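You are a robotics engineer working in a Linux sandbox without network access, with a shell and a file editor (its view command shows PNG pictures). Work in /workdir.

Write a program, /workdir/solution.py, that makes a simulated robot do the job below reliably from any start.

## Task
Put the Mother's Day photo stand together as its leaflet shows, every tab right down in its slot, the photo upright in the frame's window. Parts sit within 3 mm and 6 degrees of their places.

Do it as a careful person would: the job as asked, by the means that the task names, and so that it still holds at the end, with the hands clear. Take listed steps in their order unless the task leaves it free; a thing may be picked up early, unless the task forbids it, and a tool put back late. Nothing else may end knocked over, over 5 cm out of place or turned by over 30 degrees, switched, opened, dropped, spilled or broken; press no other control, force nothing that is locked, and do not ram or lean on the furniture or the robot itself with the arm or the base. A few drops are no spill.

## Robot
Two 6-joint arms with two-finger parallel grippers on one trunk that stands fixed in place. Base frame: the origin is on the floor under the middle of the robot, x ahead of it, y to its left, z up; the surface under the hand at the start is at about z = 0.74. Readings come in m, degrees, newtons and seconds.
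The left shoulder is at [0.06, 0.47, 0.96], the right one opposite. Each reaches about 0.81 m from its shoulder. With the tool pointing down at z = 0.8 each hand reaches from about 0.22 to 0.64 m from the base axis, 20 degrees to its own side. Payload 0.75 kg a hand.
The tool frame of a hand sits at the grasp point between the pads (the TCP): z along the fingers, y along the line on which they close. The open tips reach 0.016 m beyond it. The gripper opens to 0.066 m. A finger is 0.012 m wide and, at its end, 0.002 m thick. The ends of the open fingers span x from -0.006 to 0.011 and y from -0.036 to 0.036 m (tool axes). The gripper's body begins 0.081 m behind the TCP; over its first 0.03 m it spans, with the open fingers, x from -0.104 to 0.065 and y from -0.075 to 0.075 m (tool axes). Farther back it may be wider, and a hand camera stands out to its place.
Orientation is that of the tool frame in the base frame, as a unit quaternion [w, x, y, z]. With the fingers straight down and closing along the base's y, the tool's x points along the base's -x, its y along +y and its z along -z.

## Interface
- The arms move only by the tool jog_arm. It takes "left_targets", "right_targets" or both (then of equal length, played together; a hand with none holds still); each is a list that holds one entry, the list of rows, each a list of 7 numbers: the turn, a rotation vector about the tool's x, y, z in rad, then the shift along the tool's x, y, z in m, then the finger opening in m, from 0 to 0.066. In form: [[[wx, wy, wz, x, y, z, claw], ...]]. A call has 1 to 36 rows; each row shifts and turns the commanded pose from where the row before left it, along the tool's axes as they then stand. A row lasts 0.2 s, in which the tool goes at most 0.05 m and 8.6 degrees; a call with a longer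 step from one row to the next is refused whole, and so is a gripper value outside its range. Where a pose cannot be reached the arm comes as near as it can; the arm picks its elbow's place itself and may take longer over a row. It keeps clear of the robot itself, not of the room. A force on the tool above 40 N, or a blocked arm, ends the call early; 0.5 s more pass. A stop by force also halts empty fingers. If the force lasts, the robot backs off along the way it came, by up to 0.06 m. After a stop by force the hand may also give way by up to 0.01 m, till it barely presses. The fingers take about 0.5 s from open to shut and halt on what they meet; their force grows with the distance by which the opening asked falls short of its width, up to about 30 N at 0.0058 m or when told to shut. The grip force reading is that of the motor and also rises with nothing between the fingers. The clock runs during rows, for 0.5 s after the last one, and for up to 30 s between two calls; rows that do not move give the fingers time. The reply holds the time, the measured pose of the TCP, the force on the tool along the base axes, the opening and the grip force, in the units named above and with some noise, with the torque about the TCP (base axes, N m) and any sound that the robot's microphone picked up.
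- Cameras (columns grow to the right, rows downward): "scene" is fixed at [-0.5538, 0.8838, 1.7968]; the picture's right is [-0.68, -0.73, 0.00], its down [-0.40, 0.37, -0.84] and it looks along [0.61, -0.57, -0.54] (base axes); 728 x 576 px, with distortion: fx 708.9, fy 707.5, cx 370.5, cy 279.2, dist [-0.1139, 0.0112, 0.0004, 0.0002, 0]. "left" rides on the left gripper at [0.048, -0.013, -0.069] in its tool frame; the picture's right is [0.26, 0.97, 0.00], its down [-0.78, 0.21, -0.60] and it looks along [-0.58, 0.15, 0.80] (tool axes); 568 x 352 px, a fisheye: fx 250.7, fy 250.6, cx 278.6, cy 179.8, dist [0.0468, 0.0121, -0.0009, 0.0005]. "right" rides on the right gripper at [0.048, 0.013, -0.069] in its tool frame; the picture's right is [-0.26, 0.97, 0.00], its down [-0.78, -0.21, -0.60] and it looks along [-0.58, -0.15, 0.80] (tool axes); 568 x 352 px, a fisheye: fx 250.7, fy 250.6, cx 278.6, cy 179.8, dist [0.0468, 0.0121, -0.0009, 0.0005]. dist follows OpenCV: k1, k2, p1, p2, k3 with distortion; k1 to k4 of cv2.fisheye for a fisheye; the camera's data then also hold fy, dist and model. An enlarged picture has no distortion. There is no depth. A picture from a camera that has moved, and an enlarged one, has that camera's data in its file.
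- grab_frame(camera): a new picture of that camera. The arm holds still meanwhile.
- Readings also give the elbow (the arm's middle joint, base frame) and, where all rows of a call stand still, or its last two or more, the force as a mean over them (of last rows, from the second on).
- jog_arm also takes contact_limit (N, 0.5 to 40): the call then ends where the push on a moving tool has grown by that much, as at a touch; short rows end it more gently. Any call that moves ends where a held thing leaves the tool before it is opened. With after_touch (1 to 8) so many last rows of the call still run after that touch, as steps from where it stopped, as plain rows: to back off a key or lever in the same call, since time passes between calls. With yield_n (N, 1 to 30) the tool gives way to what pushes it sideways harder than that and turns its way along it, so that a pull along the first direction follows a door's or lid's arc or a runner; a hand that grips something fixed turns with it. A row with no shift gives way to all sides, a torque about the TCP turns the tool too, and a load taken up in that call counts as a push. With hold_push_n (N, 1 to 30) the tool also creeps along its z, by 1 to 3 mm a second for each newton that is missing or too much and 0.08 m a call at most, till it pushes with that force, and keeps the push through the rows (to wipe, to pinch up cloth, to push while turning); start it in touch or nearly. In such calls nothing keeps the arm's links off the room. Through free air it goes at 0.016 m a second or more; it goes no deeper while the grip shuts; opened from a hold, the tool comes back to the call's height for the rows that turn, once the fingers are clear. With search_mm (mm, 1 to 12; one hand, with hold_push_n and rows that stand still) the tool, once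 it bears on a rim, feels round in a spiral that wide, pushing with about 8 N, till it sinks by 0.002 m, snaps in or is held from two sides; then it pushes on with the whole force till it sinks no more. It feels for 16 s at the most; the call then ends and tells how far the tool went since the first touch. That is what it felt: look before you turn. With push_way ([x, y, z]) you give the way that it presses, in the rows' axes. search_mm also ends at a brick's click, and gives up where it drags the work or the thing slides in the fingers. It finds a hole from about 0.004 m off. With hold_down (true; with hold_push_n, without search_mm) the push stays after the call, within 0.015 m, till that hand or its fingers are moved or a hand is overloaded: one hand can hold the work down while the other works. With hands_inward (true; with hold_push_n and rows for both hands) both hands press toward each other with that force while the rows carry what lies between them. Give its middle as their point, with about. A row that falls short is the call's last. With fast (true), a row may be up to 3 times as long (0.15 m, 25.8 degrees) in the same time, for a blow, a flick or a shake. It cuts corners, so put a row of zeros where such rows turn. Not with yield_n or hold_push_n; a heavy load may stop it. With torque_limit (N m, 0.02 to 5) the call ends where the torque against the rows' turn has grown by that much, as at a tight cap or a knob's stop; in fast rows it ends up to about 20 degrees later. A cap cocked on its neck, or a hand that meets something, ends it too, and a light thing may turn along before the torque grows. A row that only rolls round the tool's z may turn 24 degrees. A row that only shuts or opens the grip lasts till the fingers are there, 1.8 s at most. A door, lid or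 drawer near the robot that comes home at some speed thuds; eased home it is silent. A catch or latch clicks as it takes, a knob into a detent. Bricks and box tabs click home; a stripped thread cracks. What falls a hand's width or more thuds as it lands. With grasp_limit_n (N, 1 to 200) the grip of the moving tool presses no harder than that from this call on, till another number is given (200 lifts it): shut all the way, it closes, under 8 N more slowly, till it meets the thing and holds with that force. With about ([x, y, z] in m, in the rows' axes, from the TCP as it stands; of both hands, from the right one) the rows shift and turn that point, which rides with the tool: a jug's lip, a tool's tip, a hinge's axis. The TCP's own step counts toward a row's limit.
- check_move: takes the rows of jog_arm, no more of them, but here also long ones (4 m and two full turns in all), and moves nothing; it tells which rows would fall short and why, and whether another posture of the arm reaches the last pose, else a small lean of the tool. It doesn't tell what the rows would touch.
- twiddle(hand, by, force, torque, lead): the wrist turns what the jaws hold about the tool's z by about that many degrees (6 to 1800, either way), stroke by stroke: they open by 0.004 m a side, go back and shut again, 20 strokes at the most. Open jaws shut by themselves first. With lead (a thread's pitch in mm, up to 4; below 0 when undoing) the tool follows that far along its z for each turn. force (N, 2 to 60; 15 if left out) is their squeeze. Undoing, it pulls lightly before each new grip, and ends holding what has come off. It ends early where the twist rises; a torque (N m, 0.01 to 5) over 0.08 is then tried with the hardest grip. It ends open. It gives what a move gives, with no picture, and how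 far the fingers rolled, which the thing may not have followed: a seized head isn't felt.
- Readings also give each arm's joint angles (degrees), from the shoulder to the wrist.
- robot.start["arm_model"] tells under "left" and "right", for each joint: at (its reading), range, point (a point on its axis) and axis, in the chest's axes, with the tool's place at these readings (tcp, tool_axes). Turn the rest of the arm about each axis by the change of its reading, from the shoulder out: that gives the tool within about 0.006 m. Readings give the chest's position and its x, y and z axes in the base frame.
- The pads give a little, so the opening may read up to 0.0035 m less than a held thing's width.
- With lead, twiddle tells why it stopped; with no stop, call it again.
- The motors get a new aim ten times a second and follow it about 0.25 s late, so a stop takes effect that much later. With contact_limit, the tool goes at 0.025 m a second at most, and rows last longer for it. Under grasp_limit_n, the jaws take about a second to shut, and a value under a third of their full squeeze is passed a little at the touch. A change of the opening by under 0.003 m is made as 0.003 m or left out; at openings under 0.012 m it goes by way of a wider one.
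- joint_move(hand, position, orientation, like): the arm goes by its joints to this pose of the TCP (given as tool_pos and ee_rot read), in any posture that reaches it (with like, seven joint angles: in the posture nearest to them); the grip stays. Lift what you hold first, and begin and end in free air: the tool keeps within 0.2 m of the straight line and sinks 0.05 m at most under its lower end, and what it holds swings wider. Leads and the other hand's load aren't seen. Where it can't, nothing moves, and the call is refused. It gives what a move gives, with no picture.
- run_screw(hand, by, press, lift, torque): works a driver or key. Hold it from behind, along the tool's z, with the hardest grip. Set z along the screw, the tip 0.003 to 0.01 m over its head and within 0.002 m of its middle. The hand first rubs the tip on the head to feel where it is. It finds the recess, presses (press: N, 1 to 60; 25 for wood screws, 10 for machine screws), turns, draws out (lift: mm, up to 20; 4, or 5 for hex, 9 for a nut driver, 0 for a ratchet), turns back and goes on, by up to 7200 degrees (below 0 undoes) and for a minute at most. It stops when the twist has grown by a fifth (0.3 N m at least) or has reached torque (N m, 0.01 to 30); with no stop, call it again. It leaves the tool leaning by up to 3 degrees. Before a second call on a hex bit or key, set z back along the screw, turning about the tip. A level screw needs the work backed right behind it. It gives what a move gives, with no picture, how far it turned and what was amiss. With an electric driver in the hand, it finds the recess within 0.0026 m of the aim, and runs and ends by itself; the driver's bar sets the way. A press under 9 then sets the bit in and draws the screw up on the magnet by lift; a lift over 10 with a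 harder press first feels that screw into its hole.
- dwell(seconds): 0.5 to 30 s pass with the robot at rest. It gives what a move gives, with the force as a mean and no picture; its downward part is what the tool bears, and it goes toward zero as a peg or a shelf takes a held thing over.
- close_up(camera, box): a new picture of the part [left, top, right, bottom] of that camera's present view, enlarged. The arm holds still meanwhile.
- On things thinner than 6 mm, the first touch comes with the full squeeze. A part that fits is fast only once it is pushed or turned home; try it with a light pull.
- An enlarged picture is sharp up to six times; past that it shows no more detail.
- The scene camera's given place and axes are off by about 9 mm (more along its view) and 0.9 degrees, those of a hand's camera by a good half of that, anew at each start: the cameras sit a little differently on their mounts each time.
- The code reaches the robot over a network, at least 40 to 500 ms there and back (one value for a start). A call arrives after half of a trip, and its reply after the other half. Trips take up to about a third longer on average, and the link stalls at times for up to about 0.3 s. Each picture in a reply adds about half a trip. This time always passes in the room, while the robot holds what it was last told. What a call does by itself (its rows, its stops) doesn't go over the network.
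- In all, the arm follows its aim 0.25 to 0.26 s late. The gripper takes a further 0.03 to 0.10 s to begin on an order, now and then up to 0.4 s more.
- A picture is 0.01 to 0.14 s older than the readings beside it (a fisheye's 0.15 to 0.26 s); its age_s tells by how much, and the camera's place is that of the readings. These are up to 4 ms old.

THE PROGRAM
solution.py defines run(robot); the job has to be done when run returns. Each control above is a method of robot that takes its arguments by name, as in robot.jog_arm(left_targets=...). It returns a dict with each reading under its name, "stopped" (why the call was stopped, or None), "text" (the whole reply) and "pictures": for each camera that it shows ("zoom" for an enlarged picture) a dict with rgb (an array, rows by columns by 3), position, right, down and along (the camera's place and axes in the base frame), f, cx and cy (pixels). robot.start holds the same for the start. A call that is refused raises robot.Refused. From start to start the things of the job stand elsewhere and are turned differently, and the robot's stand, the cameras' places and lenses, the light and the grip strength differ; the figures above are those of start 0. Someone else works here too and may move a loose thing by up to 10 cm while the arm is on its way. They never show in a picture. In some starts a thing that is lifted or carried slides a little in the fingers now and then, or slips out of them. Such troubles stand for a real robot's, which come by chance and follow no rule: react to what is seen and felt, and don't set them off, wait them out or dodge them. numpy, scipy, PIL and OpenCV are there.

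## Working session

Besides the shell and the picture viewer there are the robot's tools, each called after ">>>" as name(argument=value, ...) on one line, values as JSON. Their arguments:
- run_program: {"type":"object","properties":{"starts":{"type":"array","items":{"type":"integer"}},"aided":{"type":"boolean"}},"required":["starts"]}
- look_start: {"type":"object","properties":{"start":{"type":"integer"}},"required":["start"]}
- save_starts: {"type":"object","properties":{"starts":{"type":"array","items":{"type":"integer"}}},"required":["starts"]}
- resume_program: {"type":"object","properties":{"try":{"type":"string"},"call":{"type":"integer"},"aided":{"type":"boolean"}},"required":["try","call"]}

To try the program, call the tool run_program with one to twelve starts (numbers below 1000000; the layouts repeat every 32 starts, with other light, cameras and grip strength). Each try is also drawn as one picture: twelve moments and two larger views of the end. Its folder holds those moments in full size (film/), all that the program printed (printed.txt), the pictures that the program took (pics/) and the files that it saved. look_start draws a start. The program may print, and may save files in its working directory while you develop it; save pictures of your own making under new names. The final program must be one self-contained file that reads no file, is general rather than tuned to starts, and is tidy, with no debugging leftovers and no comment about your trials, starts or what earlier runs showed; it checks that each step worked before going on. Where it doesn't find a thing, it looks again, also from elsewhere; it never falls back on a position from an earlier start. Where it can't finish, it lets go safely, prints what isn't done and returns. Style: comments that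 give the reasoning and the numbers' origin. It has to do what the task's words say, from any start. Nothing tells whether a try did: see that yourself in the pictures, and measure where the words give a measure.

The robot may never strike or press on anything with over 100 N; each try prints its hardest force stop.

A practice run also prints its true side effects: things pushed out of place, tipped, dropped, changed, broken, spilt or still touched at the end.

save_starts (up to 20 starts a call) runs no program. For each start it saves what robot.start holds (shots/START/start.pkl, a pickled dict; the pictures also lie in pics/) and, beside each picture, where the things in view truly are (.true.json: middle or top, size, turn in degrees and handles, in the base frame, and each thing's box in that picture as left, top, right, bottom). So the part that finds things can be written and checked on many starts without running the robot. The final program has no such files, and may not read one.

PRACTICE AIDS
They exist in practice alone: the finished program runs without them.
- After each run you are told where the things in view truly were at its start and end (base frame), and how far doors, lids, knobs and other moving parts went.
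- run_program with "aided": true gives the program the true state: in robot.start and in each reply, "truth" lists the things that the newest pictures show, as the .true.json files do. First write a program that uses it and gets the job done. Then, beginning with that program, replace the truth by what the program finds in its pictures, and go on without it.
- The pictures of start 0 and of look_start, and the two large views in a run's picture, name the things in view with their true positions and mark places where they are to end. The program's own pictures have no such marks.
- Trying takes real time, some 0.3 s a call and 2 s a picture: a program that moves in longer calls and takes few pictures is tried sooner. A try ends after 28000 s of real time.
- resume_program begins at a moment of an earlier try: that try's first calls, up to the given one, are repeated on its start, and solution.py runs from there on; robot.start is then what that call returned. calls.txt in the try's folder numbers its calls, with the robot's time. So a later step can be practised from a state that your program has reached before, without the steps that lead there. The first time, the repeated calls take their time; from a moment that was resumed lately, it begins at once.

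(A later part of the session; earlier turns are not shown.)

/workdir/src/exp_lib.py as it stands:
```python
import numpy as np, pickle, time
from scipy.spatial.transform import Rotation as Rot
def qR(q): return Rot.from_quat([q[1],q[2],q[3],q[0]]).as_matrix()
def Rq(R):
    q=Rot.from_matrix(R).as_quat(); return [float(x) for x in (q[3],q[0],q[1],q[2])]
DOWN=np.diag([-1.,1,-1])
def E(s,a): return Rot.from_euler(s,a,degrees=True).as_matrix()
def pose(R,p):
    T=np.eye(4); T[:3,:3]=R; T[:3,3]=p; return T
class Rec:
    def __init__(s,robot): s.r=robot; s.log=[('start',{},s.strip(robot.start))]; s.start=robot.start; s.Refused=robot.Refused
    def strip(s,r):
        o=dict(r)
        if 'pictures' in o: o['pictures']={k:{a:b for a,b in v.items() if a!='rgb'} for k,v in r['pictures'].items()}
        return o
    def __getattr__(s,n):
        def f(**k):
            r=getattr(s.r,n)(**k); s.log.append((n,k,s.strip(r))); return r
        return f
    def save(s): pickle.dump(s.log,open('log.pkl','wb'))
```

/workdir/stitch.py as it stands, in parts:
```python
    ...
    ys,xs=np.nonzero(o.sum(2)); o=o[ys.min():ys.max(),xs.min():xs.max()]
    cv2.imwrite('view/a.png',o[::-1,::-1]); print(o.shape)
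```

```bash
cd /workdir && cut -c1-330 runs/006_start2/printed.txt | grep -v "^left\|^chest" | sed 's/  */ /g'
```

```text
[0.4473, -0.1042, 0.873]
2.6 [0. 0. 0. 0. 0. 0.] [ 447.8 -103.5 872.7] [-0.7 0.7 0.1] [-4.1, -5.4, -0.5] [43.4, 42.1, 0.0, 61.4, 0.0, 77.5, 43.2] None
3.7 [0. 0. 0. 0. 0. 0.] [ 447.8 -103.5 872.7] [-0.7 0.7 0.1] [-5.2, -5.4, 0.0] [43.4, 42.1, 0.0, 61.4, 0.0, 77.5, 43.2] None
4.8 [0. 0. 0. 0. 0. 0.] [ 447.8 -103.5 872.7] [-0.7 0.7 0.1] [-5.2, -5.2, -0.2] [43.4, 42.1, 0.0, 61.4, 0.0, 77.5, 43.2] None
t: 4.8
right_tool_pos: [0.4478, -0.1035, 0.8727]
right_ee_rot: [-0.006, -0.001, 1.0, -0.006]
right_ft_force: [-5.2, -5.2, -0.2]
right_mean force: [-4.96, -4.92, -0.19]
right_torque: [0.0, 0.0, 0.0]
right_width: 0.066
right_grip_force: 0.0
right_joint angles: [43.4, 42.1, 0.0, 61.4, 0.0, 77.5, 43.2]
right_elbow: [0.238, -0.301, 1.1419]
right joints allow a turn about the tool's z of: [130.0, -210.0]
5.9 [0. 0. 0. 1. 0. 0.] [ 447.8 -103.5 872.7] [-0.7 0.7 0.1] [-5.3, -4.8, 0.0] [43.4, 42.1, 0.0, 61.4, 0.0, 77.5, 43.2] None
7.0 [0. 0. 0. 1. 0. 0.] [ 446.8 -102.5 872.5] [-0.7 0.7 0.1] [-0.9, -1.2, 1.4] [43.5, 42.2, 0.0, 61.4, 0.0, 77.5, 43.4] None
8.1 [0. 0. 0. 1. 0. 0.] [ 446.7 -102.5 872.5] [-0.7 0.7 0.1] [-0.7, -1.2, 1.7] [43.5, 42.2, 0.0, 61.4, 0.0, 77.5, 43.4] None
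9.2 [0. 0. 0. 1. 0. 0.] [ 446.6 -102.4 872. ] [-0.7 0.7 0. ] [2.2, 0.8, 2.3] [43.6, 42.2, 0.0, 61.5, 0.0, 77.3, 43.5] None
10.3 [0. 0. 0. 1. 0. 0.] [ 445.4 -102.8 870. ] [-0.8 0.9 0. ] [3.1, 2.2, 1.1] [43.6, 42.2, 0.0, 61.9, 0.0, 77.2, 43.5] None
11.4 [0. 0. 0. 1. 0. 0.] [ 443.2 -102.3 868. ] [-1. 1. 0.] [2.5, 2.6, 1.8] [43.8, 42.2, 0.0, 62.2, 0.0, 77.1, 43.7] None
12.5 [0. 0. 0. 1. 0. 0.] [ 441.9 -103.2 865.2] [-1.1 1.1 0. ] [3.5, 3.4, -0.7] [43.8, 42.2, 0.0, 62.8, 0.0, 76.8, 43.7] None
13.6 [ 0. 0. 0. -1. 0. 0.] [ 441.8 -103.3 865. ] [-1.1 1.3 0. ] [-1.3, -2.7, 0.1] [43.8, 42.2, 0.0, 62.8, 0.0, 76.8, 43.7] None
14.8 [ 0. 0. 0. -1. 0. 0.] [ 441.8 -103.3 865. ] [-1.1 1.3 0. ] [-1.9, -2.5, -0.6] [43.8, 42.2, 0.0, 62.8, 0.0, 76.8, 43.7] None
15.9 [ 0. 0. 0. -1. 0. 0.] [ 442.4 -102.8 866.8] [-1. 1.1 0. ] [-3.1, -2.9, -0.9] [43.8, 42.2, 0.0, 62.6, 0.0, 76.8, 43.7] None
17.0 [ 0. 0. 0. -1. 0. 0.] [ 442.4 -102.7 866.9] [-1. 1.1 0. ] [-3.8, -3.3, -0.9] [43.8, 42.2, 0.0, 62.5, 0.0, 76.8, 43.7] None
18.1 [ 0. 0. 0. -1. 0. 0.] [ 443.6 -101.6 868.9] [-0.8 0.9 0. ] [-3.5, -3.8, -0.7] [43.8, 42.2, 0.0, 62.1, 0.0, 77.0, 43.7] None
19.2 [ 0. 0. 0. -1. 0. 0.] [ 445. -101.4 870.6] [-0.7 0.8 0. ] [-5.0, -3.9, 0.4] [43.8, 42.2, 0.0, 61.8, 0.0, 77.2, 43.7] None
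20.4 [ 0. 0. 0. -1. 0. 0.] [ 446.4 -101. 872.3] [-0.6 0.6 0. ] [-5.5, -4.1, -0.7] [43.7, 42.1, 0.0, 61.4, 0.0, 77.3, 43.6] None
21.5 [ 0. 0. 0. -1. 0. 0.] [ 446.9 -101.4 872.6] [-0.6 0.6 0. ] [-5.5, -4.8, -0.9] [43.6, 42.2, 0.0, 61.3, 0.0, 77.4, 43.6] None
22.6 [ 0. 0. 0. -1. 0. 0.] [ 448. -101.1 872.4] [-0.6 0.6 0. ] [-5.2, -4.8, 0.2] [43.5, 42.5, 0.0, 60.7, 0.0, 77.6, 43.5] None
23.8 [ 0. 0. 0. -1. 0. 0.] [ 449.2 -101.4 872.7] [-0.5 0.6 0. ] [-5.4, -5.1, 0.0] [43.4, 42.6, 0.0, 60.5, 0.0, 77.7, 43.4] None
24.9 [0. 0. 0. 1. 0. 0.] [ 449.2 -101.3 872.7] [-0.5 0.6 0. ] [-3.5, -2.4, -0.3] [43.4, 42.6, 0.0, 60.5, 0.0, 77.7, 43.4] None
26.1 [0. 0. 0. 1. 0. 0.] [ 449.3 -101.3 872.7] [-0.5 0.6 0. ] [0.0, -0.2, 0.3] [43.4, 42.6, 0.0, 60.5, 0.0, 77.7, 43.4] None
27.1 [0. 0. 0. 1. 0. 0.] [ 449.3 -101.3 872.7] [-0.5 0.6 0. ] [0.5, 0.3, 0.7] [43.4, 42.6, 0.0, 60.5, 0.0, 77.7, 43.4] None
28.3 [0. 0. 0. 0. 1. 0.] [ 449.3 -101.3 872.7] [-0.5 0.6 0. ] [0.6, -0.3, 0.2] [43.4, 42.6, 0.0, 60.5, 0.0, 77.7, 43.4] None
29.3 [0. 0. 0. 0. 1. 0.] [ 449. -101. 872.7] [-0.5 0.6 0. ] [-0.3, 0.1, 0.5] [43.5, 42.6, 0.0, 60.5, 0.0, 77.7, 43.4] None
30.4 [0. 0. 0. 0. 1. 0.] [ 449. -100.7 872.6] [-0.5 0.6 0.1] [-4.4, -4.5, -0.2] [43.5, 42.6, 0.0, 60.5, 0.0, 77.7, 43.4] None
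31.5 [0. 0. 0. 0. 1. 0.] [448.6 -99.2 872.9] [-0.5 0.6 0.1] [-6.0, -4.8, -0.5] [43.7, 42.8, 0.0, 60.1, 0.0, 77.9, 43.5] None
32.7 [0. 0. 0. 0. 1. 0.] [449. -98.4 873.1] [-0.5 0.6 0. ] [-5.1, -5.6, -0.9] [43.7, 43.0, 0.0, 59.7, 0.0, 78.1, 43.6] None
33.8 [0. 0. 0. 0. 1. 0.] [448.7 -97. 873. ] [-0.6 0.6 0.1] [-5.0, -5.5, 0.0] [43.8, 43.2, 0.0, 59.3, 0.0, 78.3, 43.7] None
34.9 [0. 0. 0. 0. 1. 0.] [448.9 -96.2 872.8] [-0.6 0.6 0.1] [-5.4, -5.7, -0.8] [43.8, 43.4, 0.0, 59.0, 0.0, 78.5, 43.7] None
36.0 [ 0. 0. 0. 0. -1. 0.] [448.9 -96.2 872.8] [-0.6 0.6 0.1] [-3.9, -3.4, 0.5] [43.8, 43.4, 0.0, 59.0, 0.0, 78.5, 43.7] None
37.1 [ 0. 0. 0. 0. -1. 0.] [449. -96.2 872.9] [-0.6 0.6 0.1] [0.9, 0.8, 0.5] [43.8, 43.4, 0.0, 59.0, 0.0, 78.5, 43.7] None
38.1 [ 0. 0. 0. 0. -1. 0.] [448.3 -96.9 871.2] [-0.7 0.8 0.1] [2.7, 2.0, 1.3] [43.8, 43.4, 0.0, 59.3, 0.0, 78.3, 43.7] None
39.3 [ 0. 0. 0. 0. -1. 0.] [447. -98.1 868.2] [-0.9 1. 0. ] [3.3, 2.8, 0.5] [43.8, 43.4, 0.0, 59.9, 0.0, 78.1, 43.7] None
40.4 [ 0. 0. 0. 0. -1. 0.] [447. -98.2 868.1] [-0.9 1. 0. ] [3.1, 3.0, 0.8] [43.8, 43.4, 0.0, 59.9, 0.0, 78.1, 43.7] None
41.5 [ 0. 0. 0. 0. -1. 0.] [446.5 -99.6 866.1] [-1.1 1.3 0. ] [3.1, 3.5, 0.5] [43.8, 43.4, 0.0, 60.3, 0.0, 77.9, 43.7] None
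42.6 [ 0. 0. 0. 0. -1. 0.] [ 446.6 -100.9 864.7] [-1.1 1.3 0. ] [3.6, 4.0, 0.1] [43.7, 43.5, 0.0, 60.5, 0.0, 77.8, 43.6] None
43.7 [ 0. 0. 0. 0. -1. 0.] [ 446.3 -101.9 862.9] [-1.3 1.4 0. ] [4.5, 3.8, 1.0] [43.6, 43.5, 0.0, 60.8, 0.0, 77.6, 43.6] None
44.8 [ 0. 0. 0. 0. -1. 0.] [ 445.9 -103.7 860.9] [-1.5 1.6 0. ] [4.0, 3.6, -0.5] [43.5, 43.5, 0.0, 61.3, 0.0, 77.5, 43.5] None
45.9 [ 0. 0. 0. 0. -1. 0.] [ 445.5 -104.6 859.5] [-1.6 1.7 0. ] [4.5, 5.6, -0.3] [43.4, 43.5, 0.0, 61.5, 0.0, 77.3, 43.4] None
47.0 [0. 0. 0. 0. 1. 0.] [ 445.5 -104.6 859.4] [-1.6 1.7 0. ] [3.3, 3.3, 0.3] [43.4, 43.5, 0.0, 61.6, 0.0, 77.3, 43.4] None
48.2 [0. 0. 0. 0. 1. 0.] [ 445.5 -104.6 859.4] [-1.6 1.7 0. ] [-0.3, -0.7, -0.2] [43.4, 43.5, 0.0, 61.6, 0.0, 77.3, 43.4] None
49.3 [0. 0. 0. 0. 1. 0.] [ 446.2 -104.3 861.1] [-1.5 1.6 0. ] [-1.7, -1.3, -0.6] [43.4, 43.4, 0.0, 61.3, 0.0, 77.5, 43.4] None
50.4 [0. 0. 0. 0. 0. 1.] [ 446.3 -104.3 861.1] [-1.5 1.6 0. ] [-1.2, -1.8, -0.6] [43.4, 43.5, 0.0, 61.2, 0.0, 77.5, 43.4] None
51.5 [0. 0. 0. 0. 0. 1.] [ 446.3 -104.3 861.1] [-1.5 1.6 0. ] [-0.5, -0.3, -1.0] [43.4, 43.5, 0.0, 61.2, 0.0, 77.5, 43.4] None
52.6 [0. 0. 0. 0. 0. 1.] [ 446.5 -104. 861.1] [-1.4 1.5 0. ] [-0.6, -0.3, -0.6] [43.5, 43.5, 0.0, 61.2, 0.0, 77.4, 43.4] None
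53.7 [0. 0. 0. 0. 0. 1.] [ 446.7 -103.8 861.1] [-1.4 1.5 0. ] [0.1, -0.3, 0.2] [43.4, 43.5, 0.0, 61.2, 0.0, 77.3, 43.4] None
54.9 [0. 0. 0. 0. 0. 1.] [ 447.1 -103. 860.8] [-1.3 1.3 0. ] [1.5, 1.2, -0.4] [43.5, 43.5, 0.0, 61.2, 0.0, 77.2, 43.4] None
56.0 [0. 0. 0. 0. 0. 1.] [ 447.9 -102.5 861.1] [-1.1 1.1 0. ] [1.7, 1.0, 0.8] [43.5, 43.5, 0.0, 61.2, 0.0, 76.9, 43.4] None
57.0 [0. 0. 0. 0. 0. 1.] [ 447.9 -102.5 861.1] [-1.1 1.1 0. ] [2.3, 1.3, -0.3] [43.5, 43.5, 0.0, 61.2, 0.0, 76.9, 43.4] None
58.2 [ 0. 0. 0. 0. 0. -1.] [ 447.9 -102.5 861.1] [-1.1 1.1 0. ] [1.4, 1.0, 0.5] [43.5, 43.5, 0.0, 61.2, 0.0, 76.9, 43.4] None
59.4 [ 0. 0. 0. 0. 0. -1.] [ 447.7 -102.7 860.8] [-1.1 1.1 0. ] [0.3, -1.8, -0.1] [43.5, 43.5, 0.0, 61.3, 0.0, 76.9, 43.4] None
60.5 [ 0. 0. 0. 0. 0. -1.] [ 447.6 -102.8 860.9] [-1.1 1.1 0. ] [-1.1, -1.4, -1.2] [43.5, 43.5, 0.0, 61.3, 0.0, 76.9, 43.4] None
61.6 [ 0. 0. 0. 0. 0. -1.] [ 447.2 -102.9 860.7] [-1.1 1.3 0. ] [-1.1, -1.3, -0.9] [43.5, 43.5, 0.0, 61.3, 0.0, 77.1, 43.4] None
62.8 [ 0. 0. 0. 0. 0. -1.] [ 447.2 -102.9 860.7] [-1.1 1.3 0. ] [-0.6, -0.7, -1.6] [43.5, 43.5, 0.0, 61.3, 0.0, 77.1, 43.4] None
63.9 [ 0. 0. 0. 0. 0. -1.] [ 446.5 -103.6 861.2] [-1.4 1.5 0. ] [-3.1, -2.3, -2.3] [43.5, 43.4, 0.0, 61.2, 0.0, 77.4, 43.4] None
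65.0 [ 0. 0. 0. 0. 0. -1.] [ 446.5 -103.7 861.2] [-1.4 1.5 0. ] [-2.7, -2.4, -1.8] [43.5, 43.4, 0.0, 61.2, 0.0, 77.4, 43.4] None
66.1 [ 0. 0. 0. 0. 0. -1.] [ 446.4 -103.7 861.3] [-1.4 1.5 0. ] [-0.4, -0.2, -0.8] [43.5, 43.5, 0.0, 61.2, 0.0, 77.5, 43.4] None
67.2 [ 0. 0. 0. 0. 0. -1.] [ 446.1 -104. 861.3] [-1.5 1.6 0. ] [-0.6, -0.1, -1.4] [43.4, 43.5, 0.0, 61.2, 0.0, 77.6, 43.4] None
68.2 [ 0. 0. 0. 0. 0. -1.] [ 445.9 -104.1 862.2] [-1.6 1.7 0. ] [-1.9, -2.4, -1.1] [43.5, 43.4, 0.0, 61.1, 0.0, 77.8, 43.4] None
69.4 [0. 0. 0. 0. 0. 1.] [ 445.9 -104.1 862.2] [-1.6 1.7 0. ] [-0.2, -0.5, -0.7] [43.5, 43.4, 0.0, 61.1, 0.0, 77.9, 43.4] None
70.5 [0. 0. 0. 0. 0. 1.] [ 445.9 -104.1 862.2] [-1.6 1.7 0. ] [0.5, 0.8, 0.3] [43.5, 43.5, 0.0, 61.1, 0.0, 77.9, 43.4] None
71.6 [0. 0. 0. 0. 0. 1.] [ 445.9 -104.1 862.2] [-1.6 1.7 0. ] [1.0, 0.1, -1.8] [43.5, 43.5, 0.0, 61.1, 0.0, 77.9, 43.4] None
40.75134897232056
{'stopped': None, 'text': 'right hand would fall short: row 1 (row 1: joint 2 at its end (1 is at the shoulder); short by 0.226 m and 0.0 degrees; no clear posture reaches the last pose from here)', 'right hand would fall short': 'row 1 (row 1: joint 2 at its end (1 is at the shoulder); short by 0.226 m and 0.0 degrees; no clear
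```

```bash
cd /workdir && cat > src/kin0.py <<'EOF'
def rx(a): c,s=np.cos(a),np.sin(a); return np.array([[1,0,0],[0,c,-s],[0,s,c]])
def ry(a): c,s=np.cos(a),np.sin(a); return np.array([[c,0,s],[0,1,0],[-s,0,c]])
def rz(a): c,s=np.cos(a),np.sin(a); return np.array([[c,-s,0],[s,c,0],[0,0,1]])
UP=np.array([0.05955,0,0.3]); FORE=0.3; HAND=0.19974
SIGN={'left':np.array([-1,1,1,-1,1,-1.]),'right':np.ones(6)}
SH={'left':np.array([.06,.47,.96]),'right':np.array([.06,-.47,.96])}
LO=np.radians([-175,-104,2,-175,-105,-175]); HI=np.radians([175,70,178,175,126,175])
def fk(h,q):
    R1=rz(q[0])@ry(q[1]); R2=R1@ry(q[2]); R=R2@rz(q[3])@ry(q[4])@rz(q[5])
    return pose(R,SH[h]+R1@UP+R2[:,2]*FORE+R[:,2]*HAND)
def elbow(h,q): return SH[h]+rz(q[0])@ry(q[1])@UP
def ik(h,T):
    w=T[:3,3]-T[:3,2]*HAND-SH[h]; L=np.linalg.norm(UP); a0=np.arctan2(UP[0],UP[2])
    d=np.linalg.norm(w)
    if d>L+FORE-.002 or d<.1: return []
    q0=np.arctan2(w[1],w[0]); th=np.arctan2(np.hypot(w[0],w[1]),w[2])
    q1=th-np.arccos((L*L+d*d-FORE**2)/(2*L*d))-a0; q2=np.pi-np.arccos((L*L+FORE**2-d*d)/(2*L*FORE))+a0
    M=(rz(q0)@ry(q1+q2)).T@T[:3,:3]; out=[]
    for s in (1,-1):
        q=np.array([q0,q1,q2,np.arctan2(s*M[1,2],s*M[0,2]),s*np.arccos(np.clip(M[2,2],-1,1)),np.arctan2(s*M[2,1],-s*M[2,0])])
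        if (q>LO).all() and (q<HI).all(): out.append(q)
    return out
def joints(h,o): return np.radians(np.delete(o[h+'_joint angles'],2))*SIGN[h]
def tool(h,o): return pose(qR(o[h+'_ee_rot']),o[h+'_tool_pos'])
EOF
cat src/exp_lib.py src/kin0.py > k.py; python3 -c "
from k import *
np.set_printoptions(precision=4,suppress=True,linewidth=150)
for h in ['left','right']:
  e=[];C=[];L=[]
  for s in range(32):
    d=pickle.load(open(f'shots/{s}/start.pkl','rb')); m=d['arm_model'][h]
    q=np.radians(np.delete(m['at'],2))*SIGN[h]; T=fk(h,q)
    e.append(np.r_[(T[:3,3]-m['tcp']-[0,0,.96])*1000,Rot.from_matrix(T[:3,:3]@np.array(m['tool_axes'])).as_rotvec(degrees=True),(T[:3,3]-d[h+'_tool_pos'])*1000,(elbow(h,q)-d[h+'_elbow'])*1000])
    p=d['pictures'][h]; C.append(np.linalg.inv(T)@pose(np.c_[p['right'],p['down'],p['along']],p['position']))
    L.append(np.r_[p['f'],p['fy'],p['cx'],p['cy'],p['dist']])
  print(np.mean(e,0),np.std(e,0)); print(np.mean(C,0)[:3].round(5).tolist(),np.std(C,0).max()); print(np.std(L,0))
log=pickle.load(open('runs/006_start2/log.pkl','rb'))
print(log[3][2].keys())
"

```

```text
[-0.0914 -0.0052  0.0145  0.0008  0.0459 -0.0457 -0.0977 -0.0489 -0.0012  0.0213 -0.0586  0.0695] [0.0317 0.0369 0.0497 0.0049 0.0045 0.0038 0.1001 0.1184 0.1298 0.2901 0.3232 0.2848]
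[[0.25669, -0.77508, -0.57739, 0.0482], [0.9665, 0.20602, 0.1531, -0.01235], [0.00028, -0.59734, 0.80199, -0.06752]] 0.0008004833762242328
[0. 0. 0. 0. 0. 0. 0. 0.]
[-0.0749  0.0099  0.0078  0.0015  0.0462  0.0465 -0.0717  0.0037 -0.0328 -0.0634  0.0604  0.0154] [0.0385 0.0348 0.0354 0.0036 0.0047 0.004  0.1049 0.1121 0.1041 0.3096 0.3387 0.2981]
[[-0.25682, -0.77505, -0.57736, 0.04806], [0.96646, -0.20603, -0.15331, 0.01355], [-0.00014, -0.59737, 0.80197, -0.06952]] 0.0008087060475226669
[0. 0. 0. 0. 0. 0. 0. 0.]
dict_keys(['stopped', 'text', 't', 'left_tool_pos', 'left_ee_rot', 'left_ft_force', 'left_mean force', 'left_torque', 'left_width', 'left_grip_force', 'left_joint angles', 'left_elbow', 'right_tool_pos', 'right_ee_rot', 'right_ft_force', 'right_mean force', 'right_torque', 'right_width', 'right_grip_force', 'right_joint angles', 'right_elbow', "right joints allow a turn about the tool's z of", 'chest position', 'chest axes', 'truth', 'pictures'])
```

```bash
cd /workdir && cat > src/exp2.py <<'EOF'
CAM={'left':pose(np.array([[0.25669,-0.77508,-0.57739],[0.9665,0.20602,0.1531],[0.00028,-0.59734,0.80199]]),[.0482,-.01235,-.0675]),
'right':pose(np.array([[-0.25682,-0.77505,-0.57736],[0.96646,-0.20603,-0.15331],[-0.00014,-0.59737,0.80197]]),[.04806,.01355,-.0695])}
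def boxpts(lo,hi): return np.array(np.meshgrid(*[np.linspace(a,b,max(2,int((b-a)/.015)+1)) for a,b in zip(lo,hi)])).reshape(3,-1).T
GP=np.vstack([boxpts([-.006,-.005,-.03],[.011,.005,.016]),boxpts([-.02,-.03,-.08],[.02,.03,-.03]),boxpts([-.04,-.06,-.2],[.04,.06,-.07]),boxpts([-.104,-.025,-.14],[0,.025,-.08]),boxpts([.03,-.03,-.1],[.066,.03,-.06])])
class X:
    def __init__(s,robot):
        s.r=Rec(robot); s.o=robot.start; s.q={h:joints(h,s.o) for h in SH}; s.w={h:.066 for h in SH}
        s.T={h:pose(DOWN,np.array(s.o[h+'_tool_pos'])+[0,0,.006]) for h in SH}
        for h in SH:
            s.o=s.r.joint_move(hand=h,position=list(map(float,s.T[h][:3,3])),orientation=Rq(DOWN))
            s.q[h]=min(ik(h,s.T[h]) or [s.q[h]],key=lambda q:abs(q-s.q[h]).sum())
        s.th={}
        for t in robot.start['truth']: s.th.setdefault(t['name'],[]).append(t)
    def c(s,n,i=0): return np.array(s.th[n][i]['centre'])
    def free(s,T,m=.02):
        P=GP@T[:3,:3].T+T[:3,3]
        if P[:,2].min()<.767+m*.5: return False
        for n,l in s.th.items():
            for t in l:
                if 'board' in n or 'rose' in n: continue
                if (abs((P-t['centre'])@E('z',t['yaw']))<np.array(t['size'])/2+m).all(1).any(): return False
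        return True
    def rows(s,h,Ts,w=None,**k):
        if w is not None: s.w[h]=w
        for i in range(0,len(Ts),36):
            rows=[]
            for T in Ts[i:i+36]:
                D=np.linalg.inv(s.T[h])@T; s.T[h]=T
                rows.append([*map(float,Rot.from_matrix(D[:3,:3]).as_rotvec()),*map(float,D[:3,3]),float(s.w[h])])
            s.o=s.r.jog_arm(**{h+'_targets':[rows]},**k)
            if s.o['stopped']: print('STOP',s.o['stopped'])
        s.q[h]=min(ik(h,s.T[h]) or [s.q[h]],key=lambda q:abs(q-joints(h,s.o)).sum())
        return s.o
    def mq(s,h,q,**k):
        n=int(abs(q-s.q[h]).sum()/.07)+1
        return s.rows(h,[fk(h,s.q[h]+(q-s.q[h])*(i+1)/n) for i in range(n)]+[fk(h,q)]*2,**k)
    def ml(s,h,T,v=.02,**k):
        T0=s.T[h]; rv=Rot.from_matrix(T0[:3,:3].T@T[:3,:3]).as_rotvec(); d=T[:3,3]-T0[:3,3]
        n=int(max(np.linalg.norm(d)/v,np.linalg.norm(rv)/.12))+1
        return s.rows(h,[pose(T0[:3,:3]@Rot.from_rotvec(rv*(i+1)/n).as_matrix(),T0[:3,3]+d*(i+1)/n) for i in range(n)]+[T]*2,**k)
    def go(s,h,q):
        def up(q):
            q=q.copy()
            while (GP@fk(h,q)[:3,:3].T+fk(h,q)[:3,3])[:,2].min()<1.02 and q[1]>-.6: q[1]-=.05; 
            return q
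        path=lambda a,b: all(s.free(fk(h,a+(b-a)*t),.012) for t in np.linspace(0,1,30))
        if not path(s.q[h],q):
            rng=np.random.default_rng(0)
            for i in range(400):
                a=s.q[h]+np.r_[0,-rng.uniform(.1,.7),rng.uniform(-.2,.5),0,0,0]; b=q+np.r_[0,-rng.uniform(.1,.7),rng.uniform(-.2,.5),0,0,0]
                if path(s.q[h],a) and path(a,b) and path(b,q): break
            else: print('no path'); return False
            s.mq(h,a); s.mq(h,b)
        s.mq(h,q); return True
    def view(s,h,tgt,off,boxes,name=''):
        tgt=np.array(tgt); c=tgt+off; d=-np.array(off)/np.linalg.norm(off); ray=np.array([0,-np.sin(.38),np.cos(.38)])
        R0=Rot.align_vectors([d],[ray])[0].as_matrix(); best=[]
        for a in np.radians(np.arange(0,360,10)):
            T=pose(Rot.from_rotvec(d*a).as_matrix()@R0,c)@np.linalg.inv(CAM[h]); T[:3,:3]=Rot.from_matrix(T[:3,:3]).as_matrix()
            if s.free(T): best+=[(abs(q[3])+.3*abs(q[5])+abs(q[4]-1.2),q) for q in ik(h,T) if q[4]>.35 and q[2]>.6]
        if not best: print('no view',name); return
        if not s.go(h,min(best,key=lambda b:b[0])[1]): return
        s.r.grab_frame(camera=h); s.r.log[-1][1]['name']=name
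        for b in boxes: s.r.close_up(camera=h,box=b)
    def park(s,h): s.go(h,np.radians([-20 if h=='right' else 20,-10,100,0,80,0]))
EOF
cat > src/e2.py <<'EOF'
def run(robot):
    x=X(robot); B=x.c('slotted base')
    for h in SH: x.rows(h,[x.T[h]],w=0)
    W=[[130,5,290,165],[270,5,430,165]]; O=[[200,5,360,165]]; S=[[225,30,335,140]]
    x.park('left'); h='right'
    x.view(h,B,[-.02,0,.26],W,'base top')
    x.view(h,B+[0,-.06,0],[-.02,-.02,.16],W,'base r')
    x.view(h,B+[-.04,-.26,0],[-.05,0,.28],W,'racks r top')
    x.view(h,x.c('navy dress form'),[-.26,0,.12],W,'dress front')
    x.view(h,x.c('navy dress form')+[0,0,.065],[-.14,0,.04],O,'dress top')
    x.view(h,B+[0,-.265,.02],[-.15,0,.1],W,'letters')
    x.view(h,x.c('sloping strut'),[-.05,-.17,.1],W,'strut side')
    x.view(h,x.c('little sun hat'),[-.05,-.1,.11],O,'hat')
    x.view(h,x.c('matchbox planter'),[.06,-.08,.13],O,'planter')
    x.view(h,x.c('tall paper rose')+[0,.02,0],[0,0,.16],W,'roses')
    x.park('right'); h='left'
    x.view(h,B+[0,.05,0],[-.02,.02,.16],W,'base l')
    x.view(h,B+[0,.0,0],[-.18,.02,.16],W,'base front')
    x.view(h,x.c('pocket frame'),[-.24,-.08,.17],W,'frame front')
    x.view(h,x.c('pocket frame')+[0,0,.08],[-.005,.02,.14],W,'frame top')
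    x.view(h,x.c('mounted photo'),[-.2,.0,.1],W,'photo front')
    x.view(h,x.c('heart crest'),[-.11,.02,.11],W,'crest')
    x.view(h,x.c('mounted photo')-[0,0,.03],[-.02,.22,.2],W,'racks l side')
    x.r.save()
EOF
cat src/exp_lib.py src/kin0.py src/exp2.py src/e2.py > solution.py
```

```text
(no output)
```

>>> run_program(starts=[7], aided=true)

```text
start 7: the program ran to its end; ended at 252 s after 94 calls; force stops 0; side effects: none; picture: runs/007_start7/film.png
truly, at the start (base frame, m): pocket frame middle [0.537, 0.209, 0.831], turned -90.0 degrees; mounted photo middle [0.454, 0.209, 0.81], turned -90.0 degrees; heart crest middle [0.367, 0.209, 0.779], turned -90.0 degrees; sloping strut middle [0.521, -0.391, 0.799], turned -90.0 degrees; navy dress form middle [0.537, -0.291, 0.84], turned -90.0 degrees; little sun hat middle [0.335, -0.196, 0.757], turned -158.0 degrees; letter m middle [0.447, -0.256, 0.772], turned -90.0 degrees; letter o middle [0.447, -0.386, 0.773], turned -90.0 degrees; letter m middle [0.447, -0.321, 0.772], turned -90.0 degrees; matchbox planter middle [0.289, -0.118, 0.763], turned 47.0 degrees; short paper rose middle [0.337, -0.43, 0.758], turned -89.0 degrees; short paper rose middle [0.312, -0.287, 0.758], turned 121.0 degrees; tall paper rose middle [0.319, -0.34, 0.755], turned -31.0 degrees; photo stand project board middle [0.412, -0.056, 0.753], turned -90.0 degrees; slotted base middle [0.452, -0.056, 0.759], turned -90.0 degrees
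truly, at the end (base frame, m): pocket frame middle [0.537, 0.209, 0.831], turned -90.0 degrees; mounted photo middle [0.454, 0.209, 0.81], turned -90.0 degrees; heart crest middle [0.367, 0.209, 0.779], turned -90.0 degrees; sloping strut middle [0.521, -0.391, 0.799], turned -90.0 degrees; navy dress form middle [0.537, -0.291, 0.84], turned -90.0 degrees; little sun hat middle [0.335, -0.196, 0.757], turned -158.0 degrees; letter m middle [0.447, -0.256, 0.772], turned -90.0 degrees; letter o middle [0.447, -0.386, 0.773], turned -90.0 degrees; letter m middle [0.447, -0.321, 0.772], turned -90.0 degrees; matchbox planter middle [0.289, -0.118, 0.763], turned 47.0 degrees; short paper rose middle [0.337, -0.43, 0.758], turned -89.0 degrees; short paper rose middle [0.312, -0.287, 0.758], turned 121.0 degrees; tall paper rose middle [0.319, -0.34, 0.755], turned -31.0 degrees; cardboard base middle [0.606, 0.465, 0.745], turned 90.0 degrees; slotted base middle [0.452, -0.056, 0.759], turned -90.0 degrees
```

```bash
cd /workdir; cat > tools.py <<'EOF'
import cv2,glob,json,numpy as np,pickle
def sheet(ims,cols,w,out='view/a.png',labels=None):
    t=[]
    for i,im in enumerate(ims):
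        lab=labels[i] if labels else None
        if isinstance(im,str): lab=lab or im.split('/')[-1][:-4]; im=cv2.imread(im)
        im=cv2.resize(im,(w,int(im.shape[0]*w/im.shape[1])),interpolation=cv2.INTER_AREA if w<im.shape[1] else cv2.INTER_CUBIC)
        if lab: cv2.putText(im,str(lab),(3,14),0,.5,(0,0,0),3); cv2.putText(im,str(lab),(3,14),0,.5,(0,255,255),1)
        t.append(im)
    h=max(i.shape[0] for i in t); o=np.zeros((h*((len(t)+cols-1)//cols),w*min(cols,len(t)),3),np.uint8)
    for i,im in enumerate(t): o[i//cols*h:i//cols*h+im.shape[0],i%cols*w:i%cols*w+w]=im
    cv2.imwrite(out,o)
EOF
python3 -c "
from tools import *
fs=sorted(glob.glob('runs/007_start7/pics/*zoom.png')); sheet(fs,8,240)"
```

```text
(no output)
```

View /workdir/view/a.png

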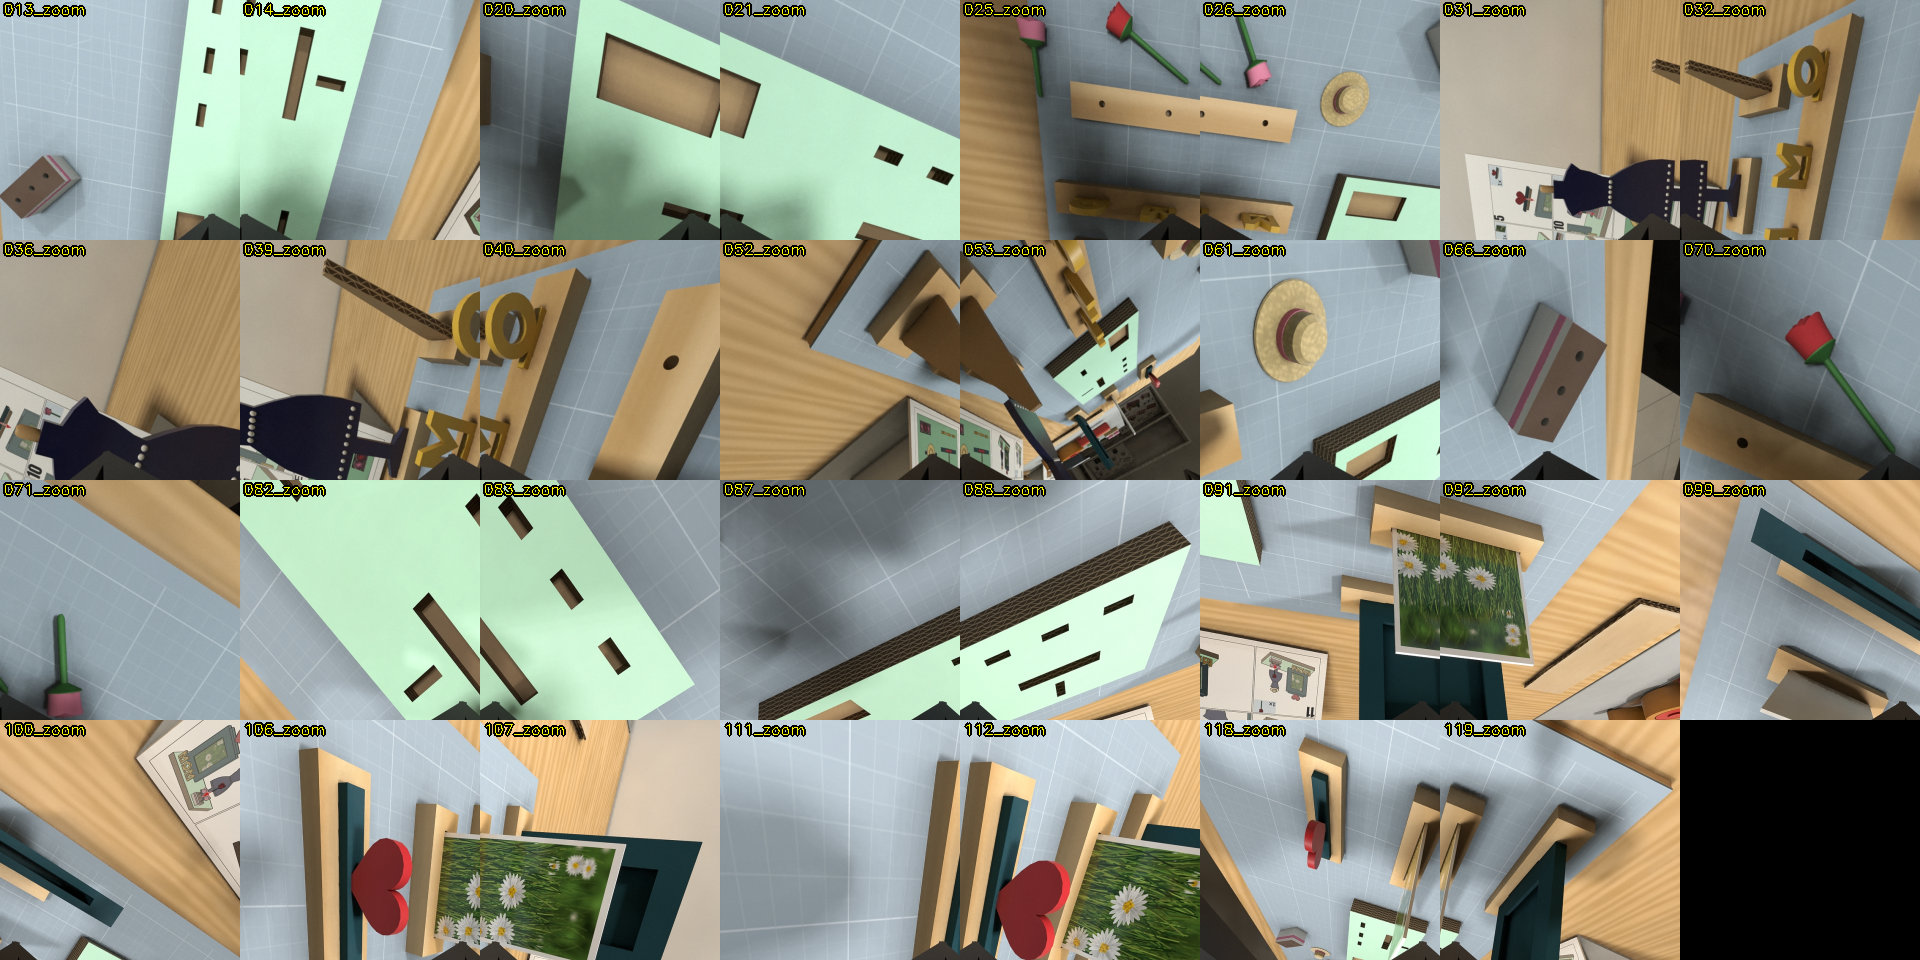

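```bash
cd /workdir; cat > boot.py <<'EOF'
from k import *
from tools import *
np.set_printoptions(precision=4,suppress=True,linewidth=150)
class Cam:
    def __init__(s,fn):
        j=json.load(open(fn[:-3]+'json')); s.j=j; s.im=cv2.imread(fn); s.fn=fn
        s.f=np.array([j['f'],j.get('fy',j['f'])]); s.c=np.array([j['cx'],j['cy']]); s.fish=j.get('model')=='fisheye'; s.k=j.get('dist')
        s.T=pose(Rot.from_matrix(np.c_[j['right'],j['down'],j['along']]).as_matrix(),j['position'])
    def proj(s,P):
        if s.fish:
            r=np.hypot(P[...,0],P[...,1])+1e-12; t=np.arctan2(r,P[...,2]); t2=t*t;k=s.k
            return P[...,:2]*(t*(1+t2*(k[0]+t2*(k[1]+t2*(k[2]+t2*k[3]))))/r)[...,None]*s.f+s.c
        return P[...,:2]/np.maximum(P[...,2:],1e-4)*s.f+s.c
def views(run):
    out=[]
    for fn in sorted(glob.glob(run+'/pics/*.png'),key=lambda f:int(f.split('/')[-1].split('_')[0])):
        if 'scene' in fn or '/000_' in fn: continue
        if 'zoom' in fn: out[-1].append(Cam(fn))
        else: out.append([Cam(fn)])
    return out
EOF
python3 -c "
from boot import *
V=views('runs/007_start7'); sheet([v[0].im for v in V],4,480,labels=[str(i)+' ' for i in range(len(V))]); print(V[0][1].j)"
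```

```text
{'position': [0.4309, -0.0589, 1.009], 'right': [0.9736, 0.2207, 0.058], 'down': [0.1799, -0.8987, 0.4], 'along': [0.1404, -0.379, -0.9147], 'f': 661.8, 'cx': 524.4, 'cy': 606.9, 'age_s': 0.171}
```

View /workdir/view/a.png

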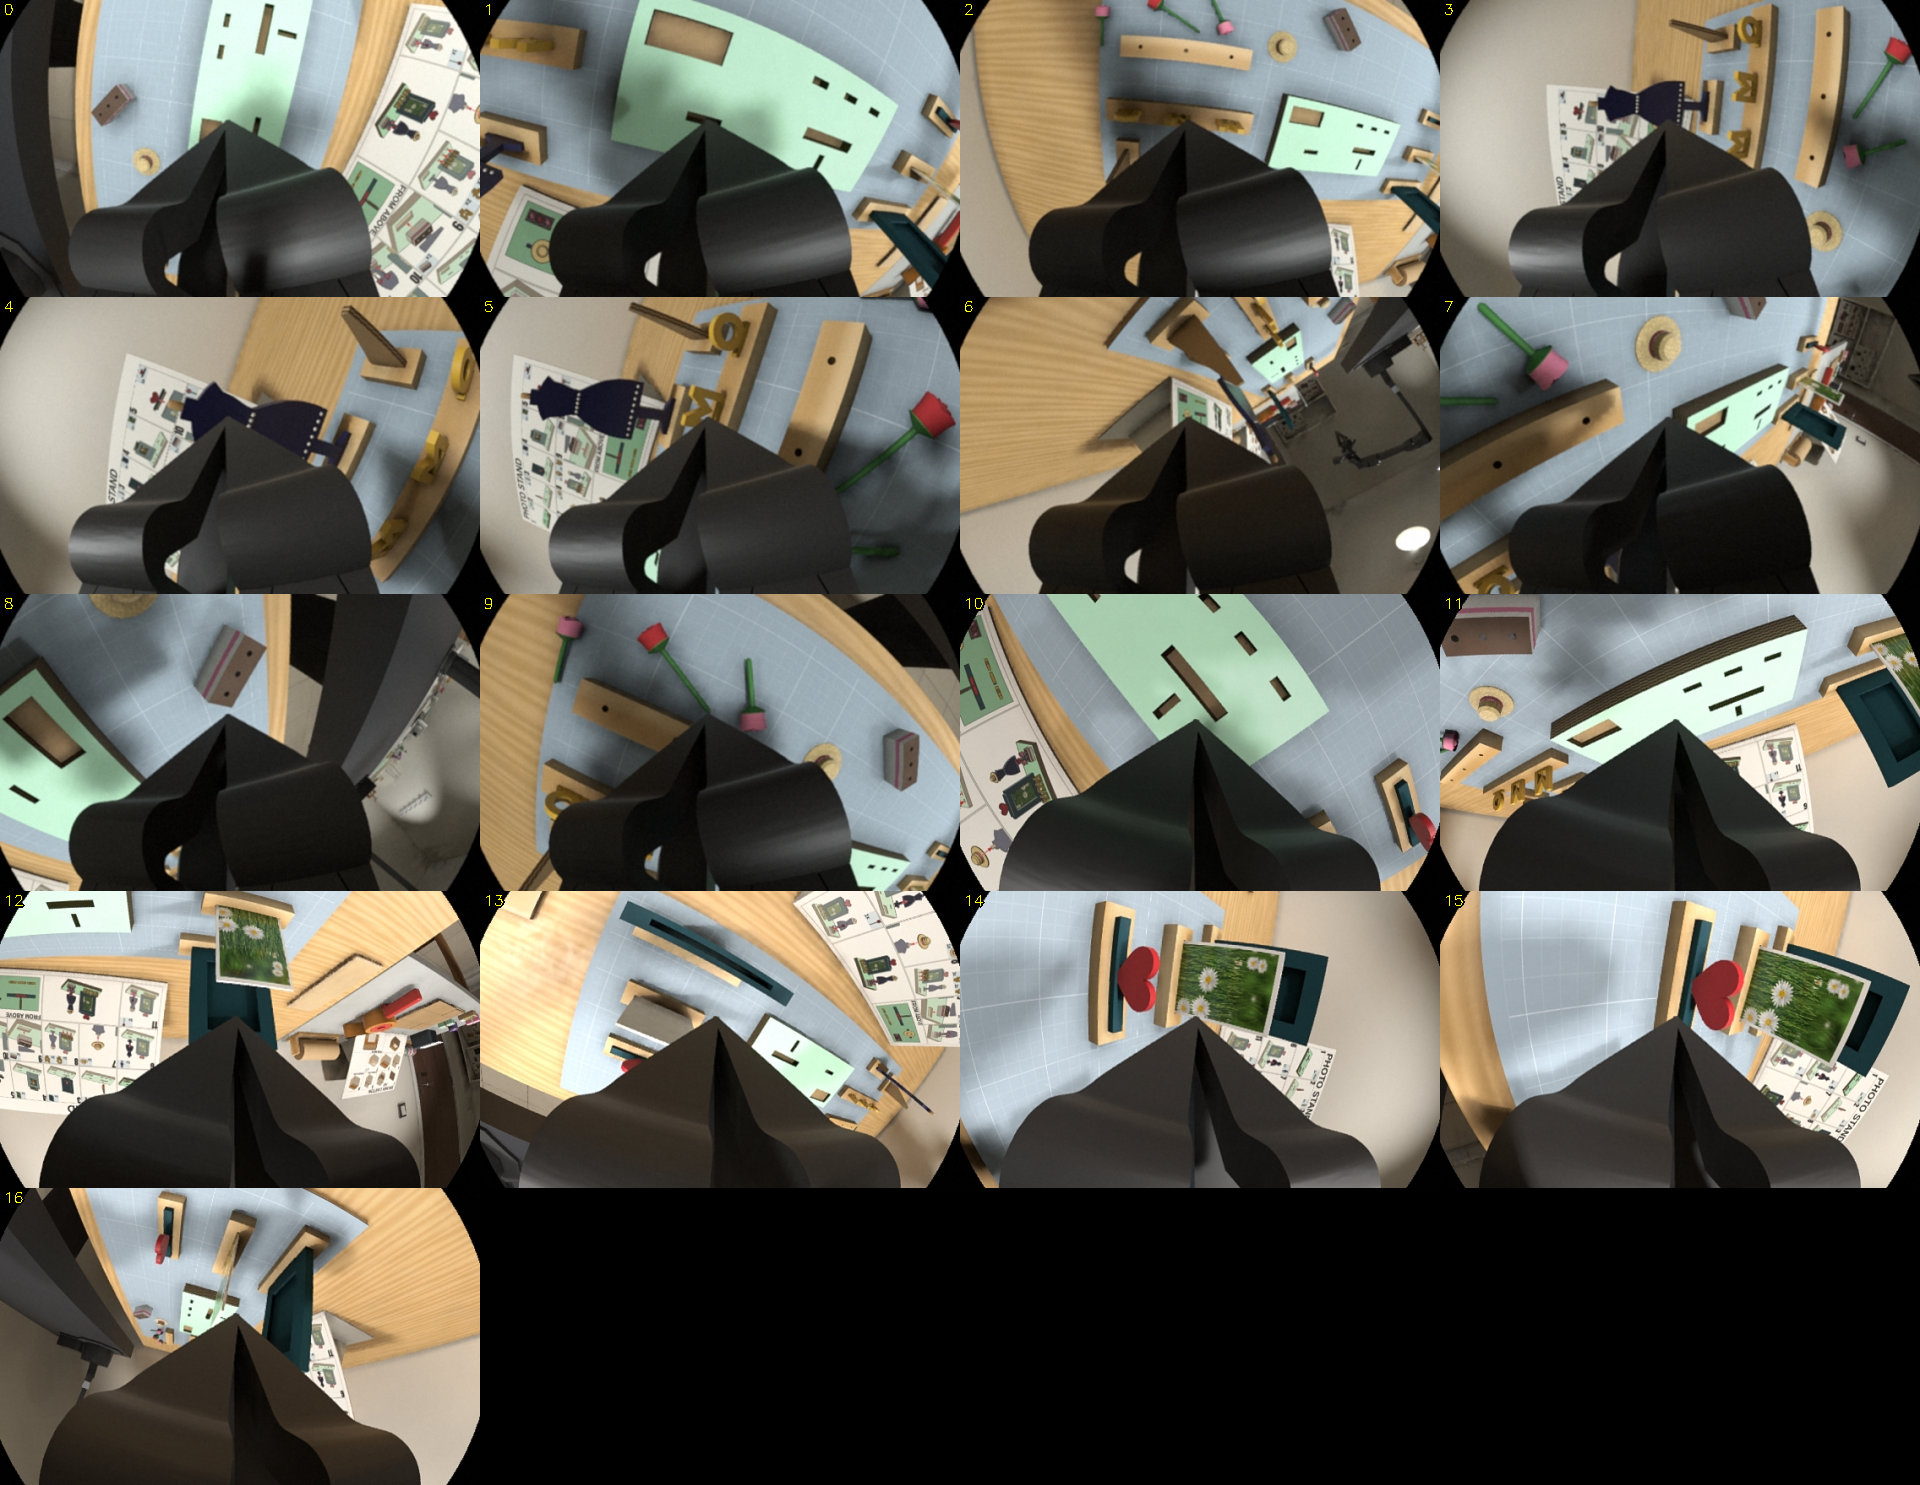

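```bash
cd /workdir; cat >> boot.py <<'EOF'
from scipy.optimize import least_squares
def se3(x): return pose(Rot.from_rotvec(x[:3]).as_matrix(),x[3:6])
def tf(T,P): return P@T[:3,:3].T+T[:3,3]
inv=np.linalg.inv
def ortho(cams,T,o,u,v,ur,vr,ppm,grid=10):
    """plane o+u*a+v*b (mm), T camera in model frame (m); a to the right, b up"""
    a,b=np.meshgrid(np.arange(ur[0]*ppm,ur[1]*ppm)/ppm,np.arange(vr[1]*ppm,vr[0]*ppm,-1)/ppm)
    P=tf(inv(T),(np.array(o)+a[...,None]*np.array(u)+b[...,None]*np.array(v))/1000); out=np.zeros(a.shape+(3,),np.uint8)
    for c in cams:
        p=c.proj(P).astype(np.float32); m=(p[...,0]>1)&(p[...,1]>1)&(p[...,0]<c.im.shape[1]-2)&(p[...,1]<c.im.shape[0]-2)&(P[...,2]>0)
        out[m]=cv2.remap(c.im,p,None,cv2.INTER_CUBIC)[m]
    if grid:
        ov=out.copy()
        for g in range(-1000,1000,grid):
            cv2.line(ov,(int((g-ur[0])*ppm),0),(int((g-ur[0])*ppm),9999),(255,0,255),1); cv2.line(ov,(0,int((vr[1]-g)*ppm)),(9999,int((vr[1]-g)*ppm)),(255,0,255),1)
        out=cv2.addWeighted(out,.7,ov,.3,0)
        for g in range(-1000,1000,grid):
            for col,w in (((0,0,0),2),((0,255,255),1)):
                cv2.putText(out,str(g),(int((g-ur[0])*ppm)-8,10),0,.35,col,w); cv2.putText(out,str(g),(0,int((vr[1]-g)*ppm)+4),0,.35,col,w)
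    return out
EOF
cat > b1.py <<'EOF'
from boot import *
V=views('runs/007_start7'); O=np.array([.452,-.056,0])
def fitbase(v):
    c=v[0]; im=c.im.astype(float); g=(im[...,1]-np.maximum(im[...,0],im[...,2]))/(im[...,1]+10)
    m=((g>.06)&(im[...,1]>90)).astype(np.uint8); n,l,st,_=cv2.connectedComponentsWithStats(m); m=(l==1+st[1:,4].argmax()).astype(np.uint8)
    ct=max(cv2.findContours(m,cv2.RETR_EXTERNAL,1)[0],key=len); f=np.zeros_like(m); cv2.drawContours(f,[ct],0,1,-1)
    sd=np.where(f>0,.5-cv2.distanceTransform(f,2,5),cv2.distanceTransform(1-f,2,5)-.5)
    from scipy.ndimage import map_coordinates
    t=np.linspace(-1,1,60); P=np.vstack([np.c_[t*.055,t*0+s*.125,t*0+.769] for s in(1,-1)]+[np.c_[t*0+s*.055,t*.125,t*0+.769] for s in(1,-1)])
    T=pose(np.eye(3),-O)@c.T
    def r(x):
        p=c.proj(tf(inv(T@se3(x)),P)); return np.r_[map_coordinates(sd,p.T[::-1],order=1,mode='nearest'),x*10]
    x=np.zeros(6)
    for s in (10,4,1): x=least_squares(r,x,loss='cauchy',f_scale=s,x_scale=.01,diff_step=None).x
    print(np.degrees(x[:3]),x[3:]*1000); return T@se3(x)
T1=fitbase(V[1]); T2=fitbase(V[2])
o=ortho(V[1],T1,[0,0,769],[0,1,0],[1,0,0],(-130,130),(-60,60),10,0).astype(float)
g=(o[...,1]-np.maximum(o[...,0],o[...,2]))/(o[...,1]+10)
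n,l,st,_=cv2.connectedComponentsWithStats(((g<.02)|(o[...,1]<.6*cv2.dilate(o[...,1],np.ones((41,41))))).astype(np.uint8))
for s in st[1:]:
    if s[4]>500: print('y',s[0]/10-130,(s[0]+s[2])/10-130,'x',60-(s[1]+s[3])/10,60-s[1]/10)
cv2.imwrite('view/a.png',np.vstack([ortho(V[1],T1,[0,0,769],[0,1,0],[1,0,0],(-130,130),(-60,60),4),ortho(V[2],T2,[0,0,767],[0,1,0],[1,0,0],(-400,-140),(-110,110),4)]))
EOF
python3 b1.py
```

```text
[2.2989 2.2544 4.0471] [-5.029   0.8373 -3.8585]
[2.994  3.1659 4.2114] [-3.315   1.7164  5.8293]
y -130.0 130.0 x -60.0 60.0
y -62.599999999999994 -46.599999999999994 x 28.4 60.0
y 25.5 85.6 x 2.700000000000003 13.700000000000003
y -113.7 -59.3 x -43.3 -18.799999999999997
y 11.400000000000006 27.900000000000006 x -38.099999999999994 -31.599999999999994
y 48.599999999999994 65.1 x -38.099999999999994 -31.599999999999994
y 85.5 101.5 x -38.0 -31.799999999999997
```

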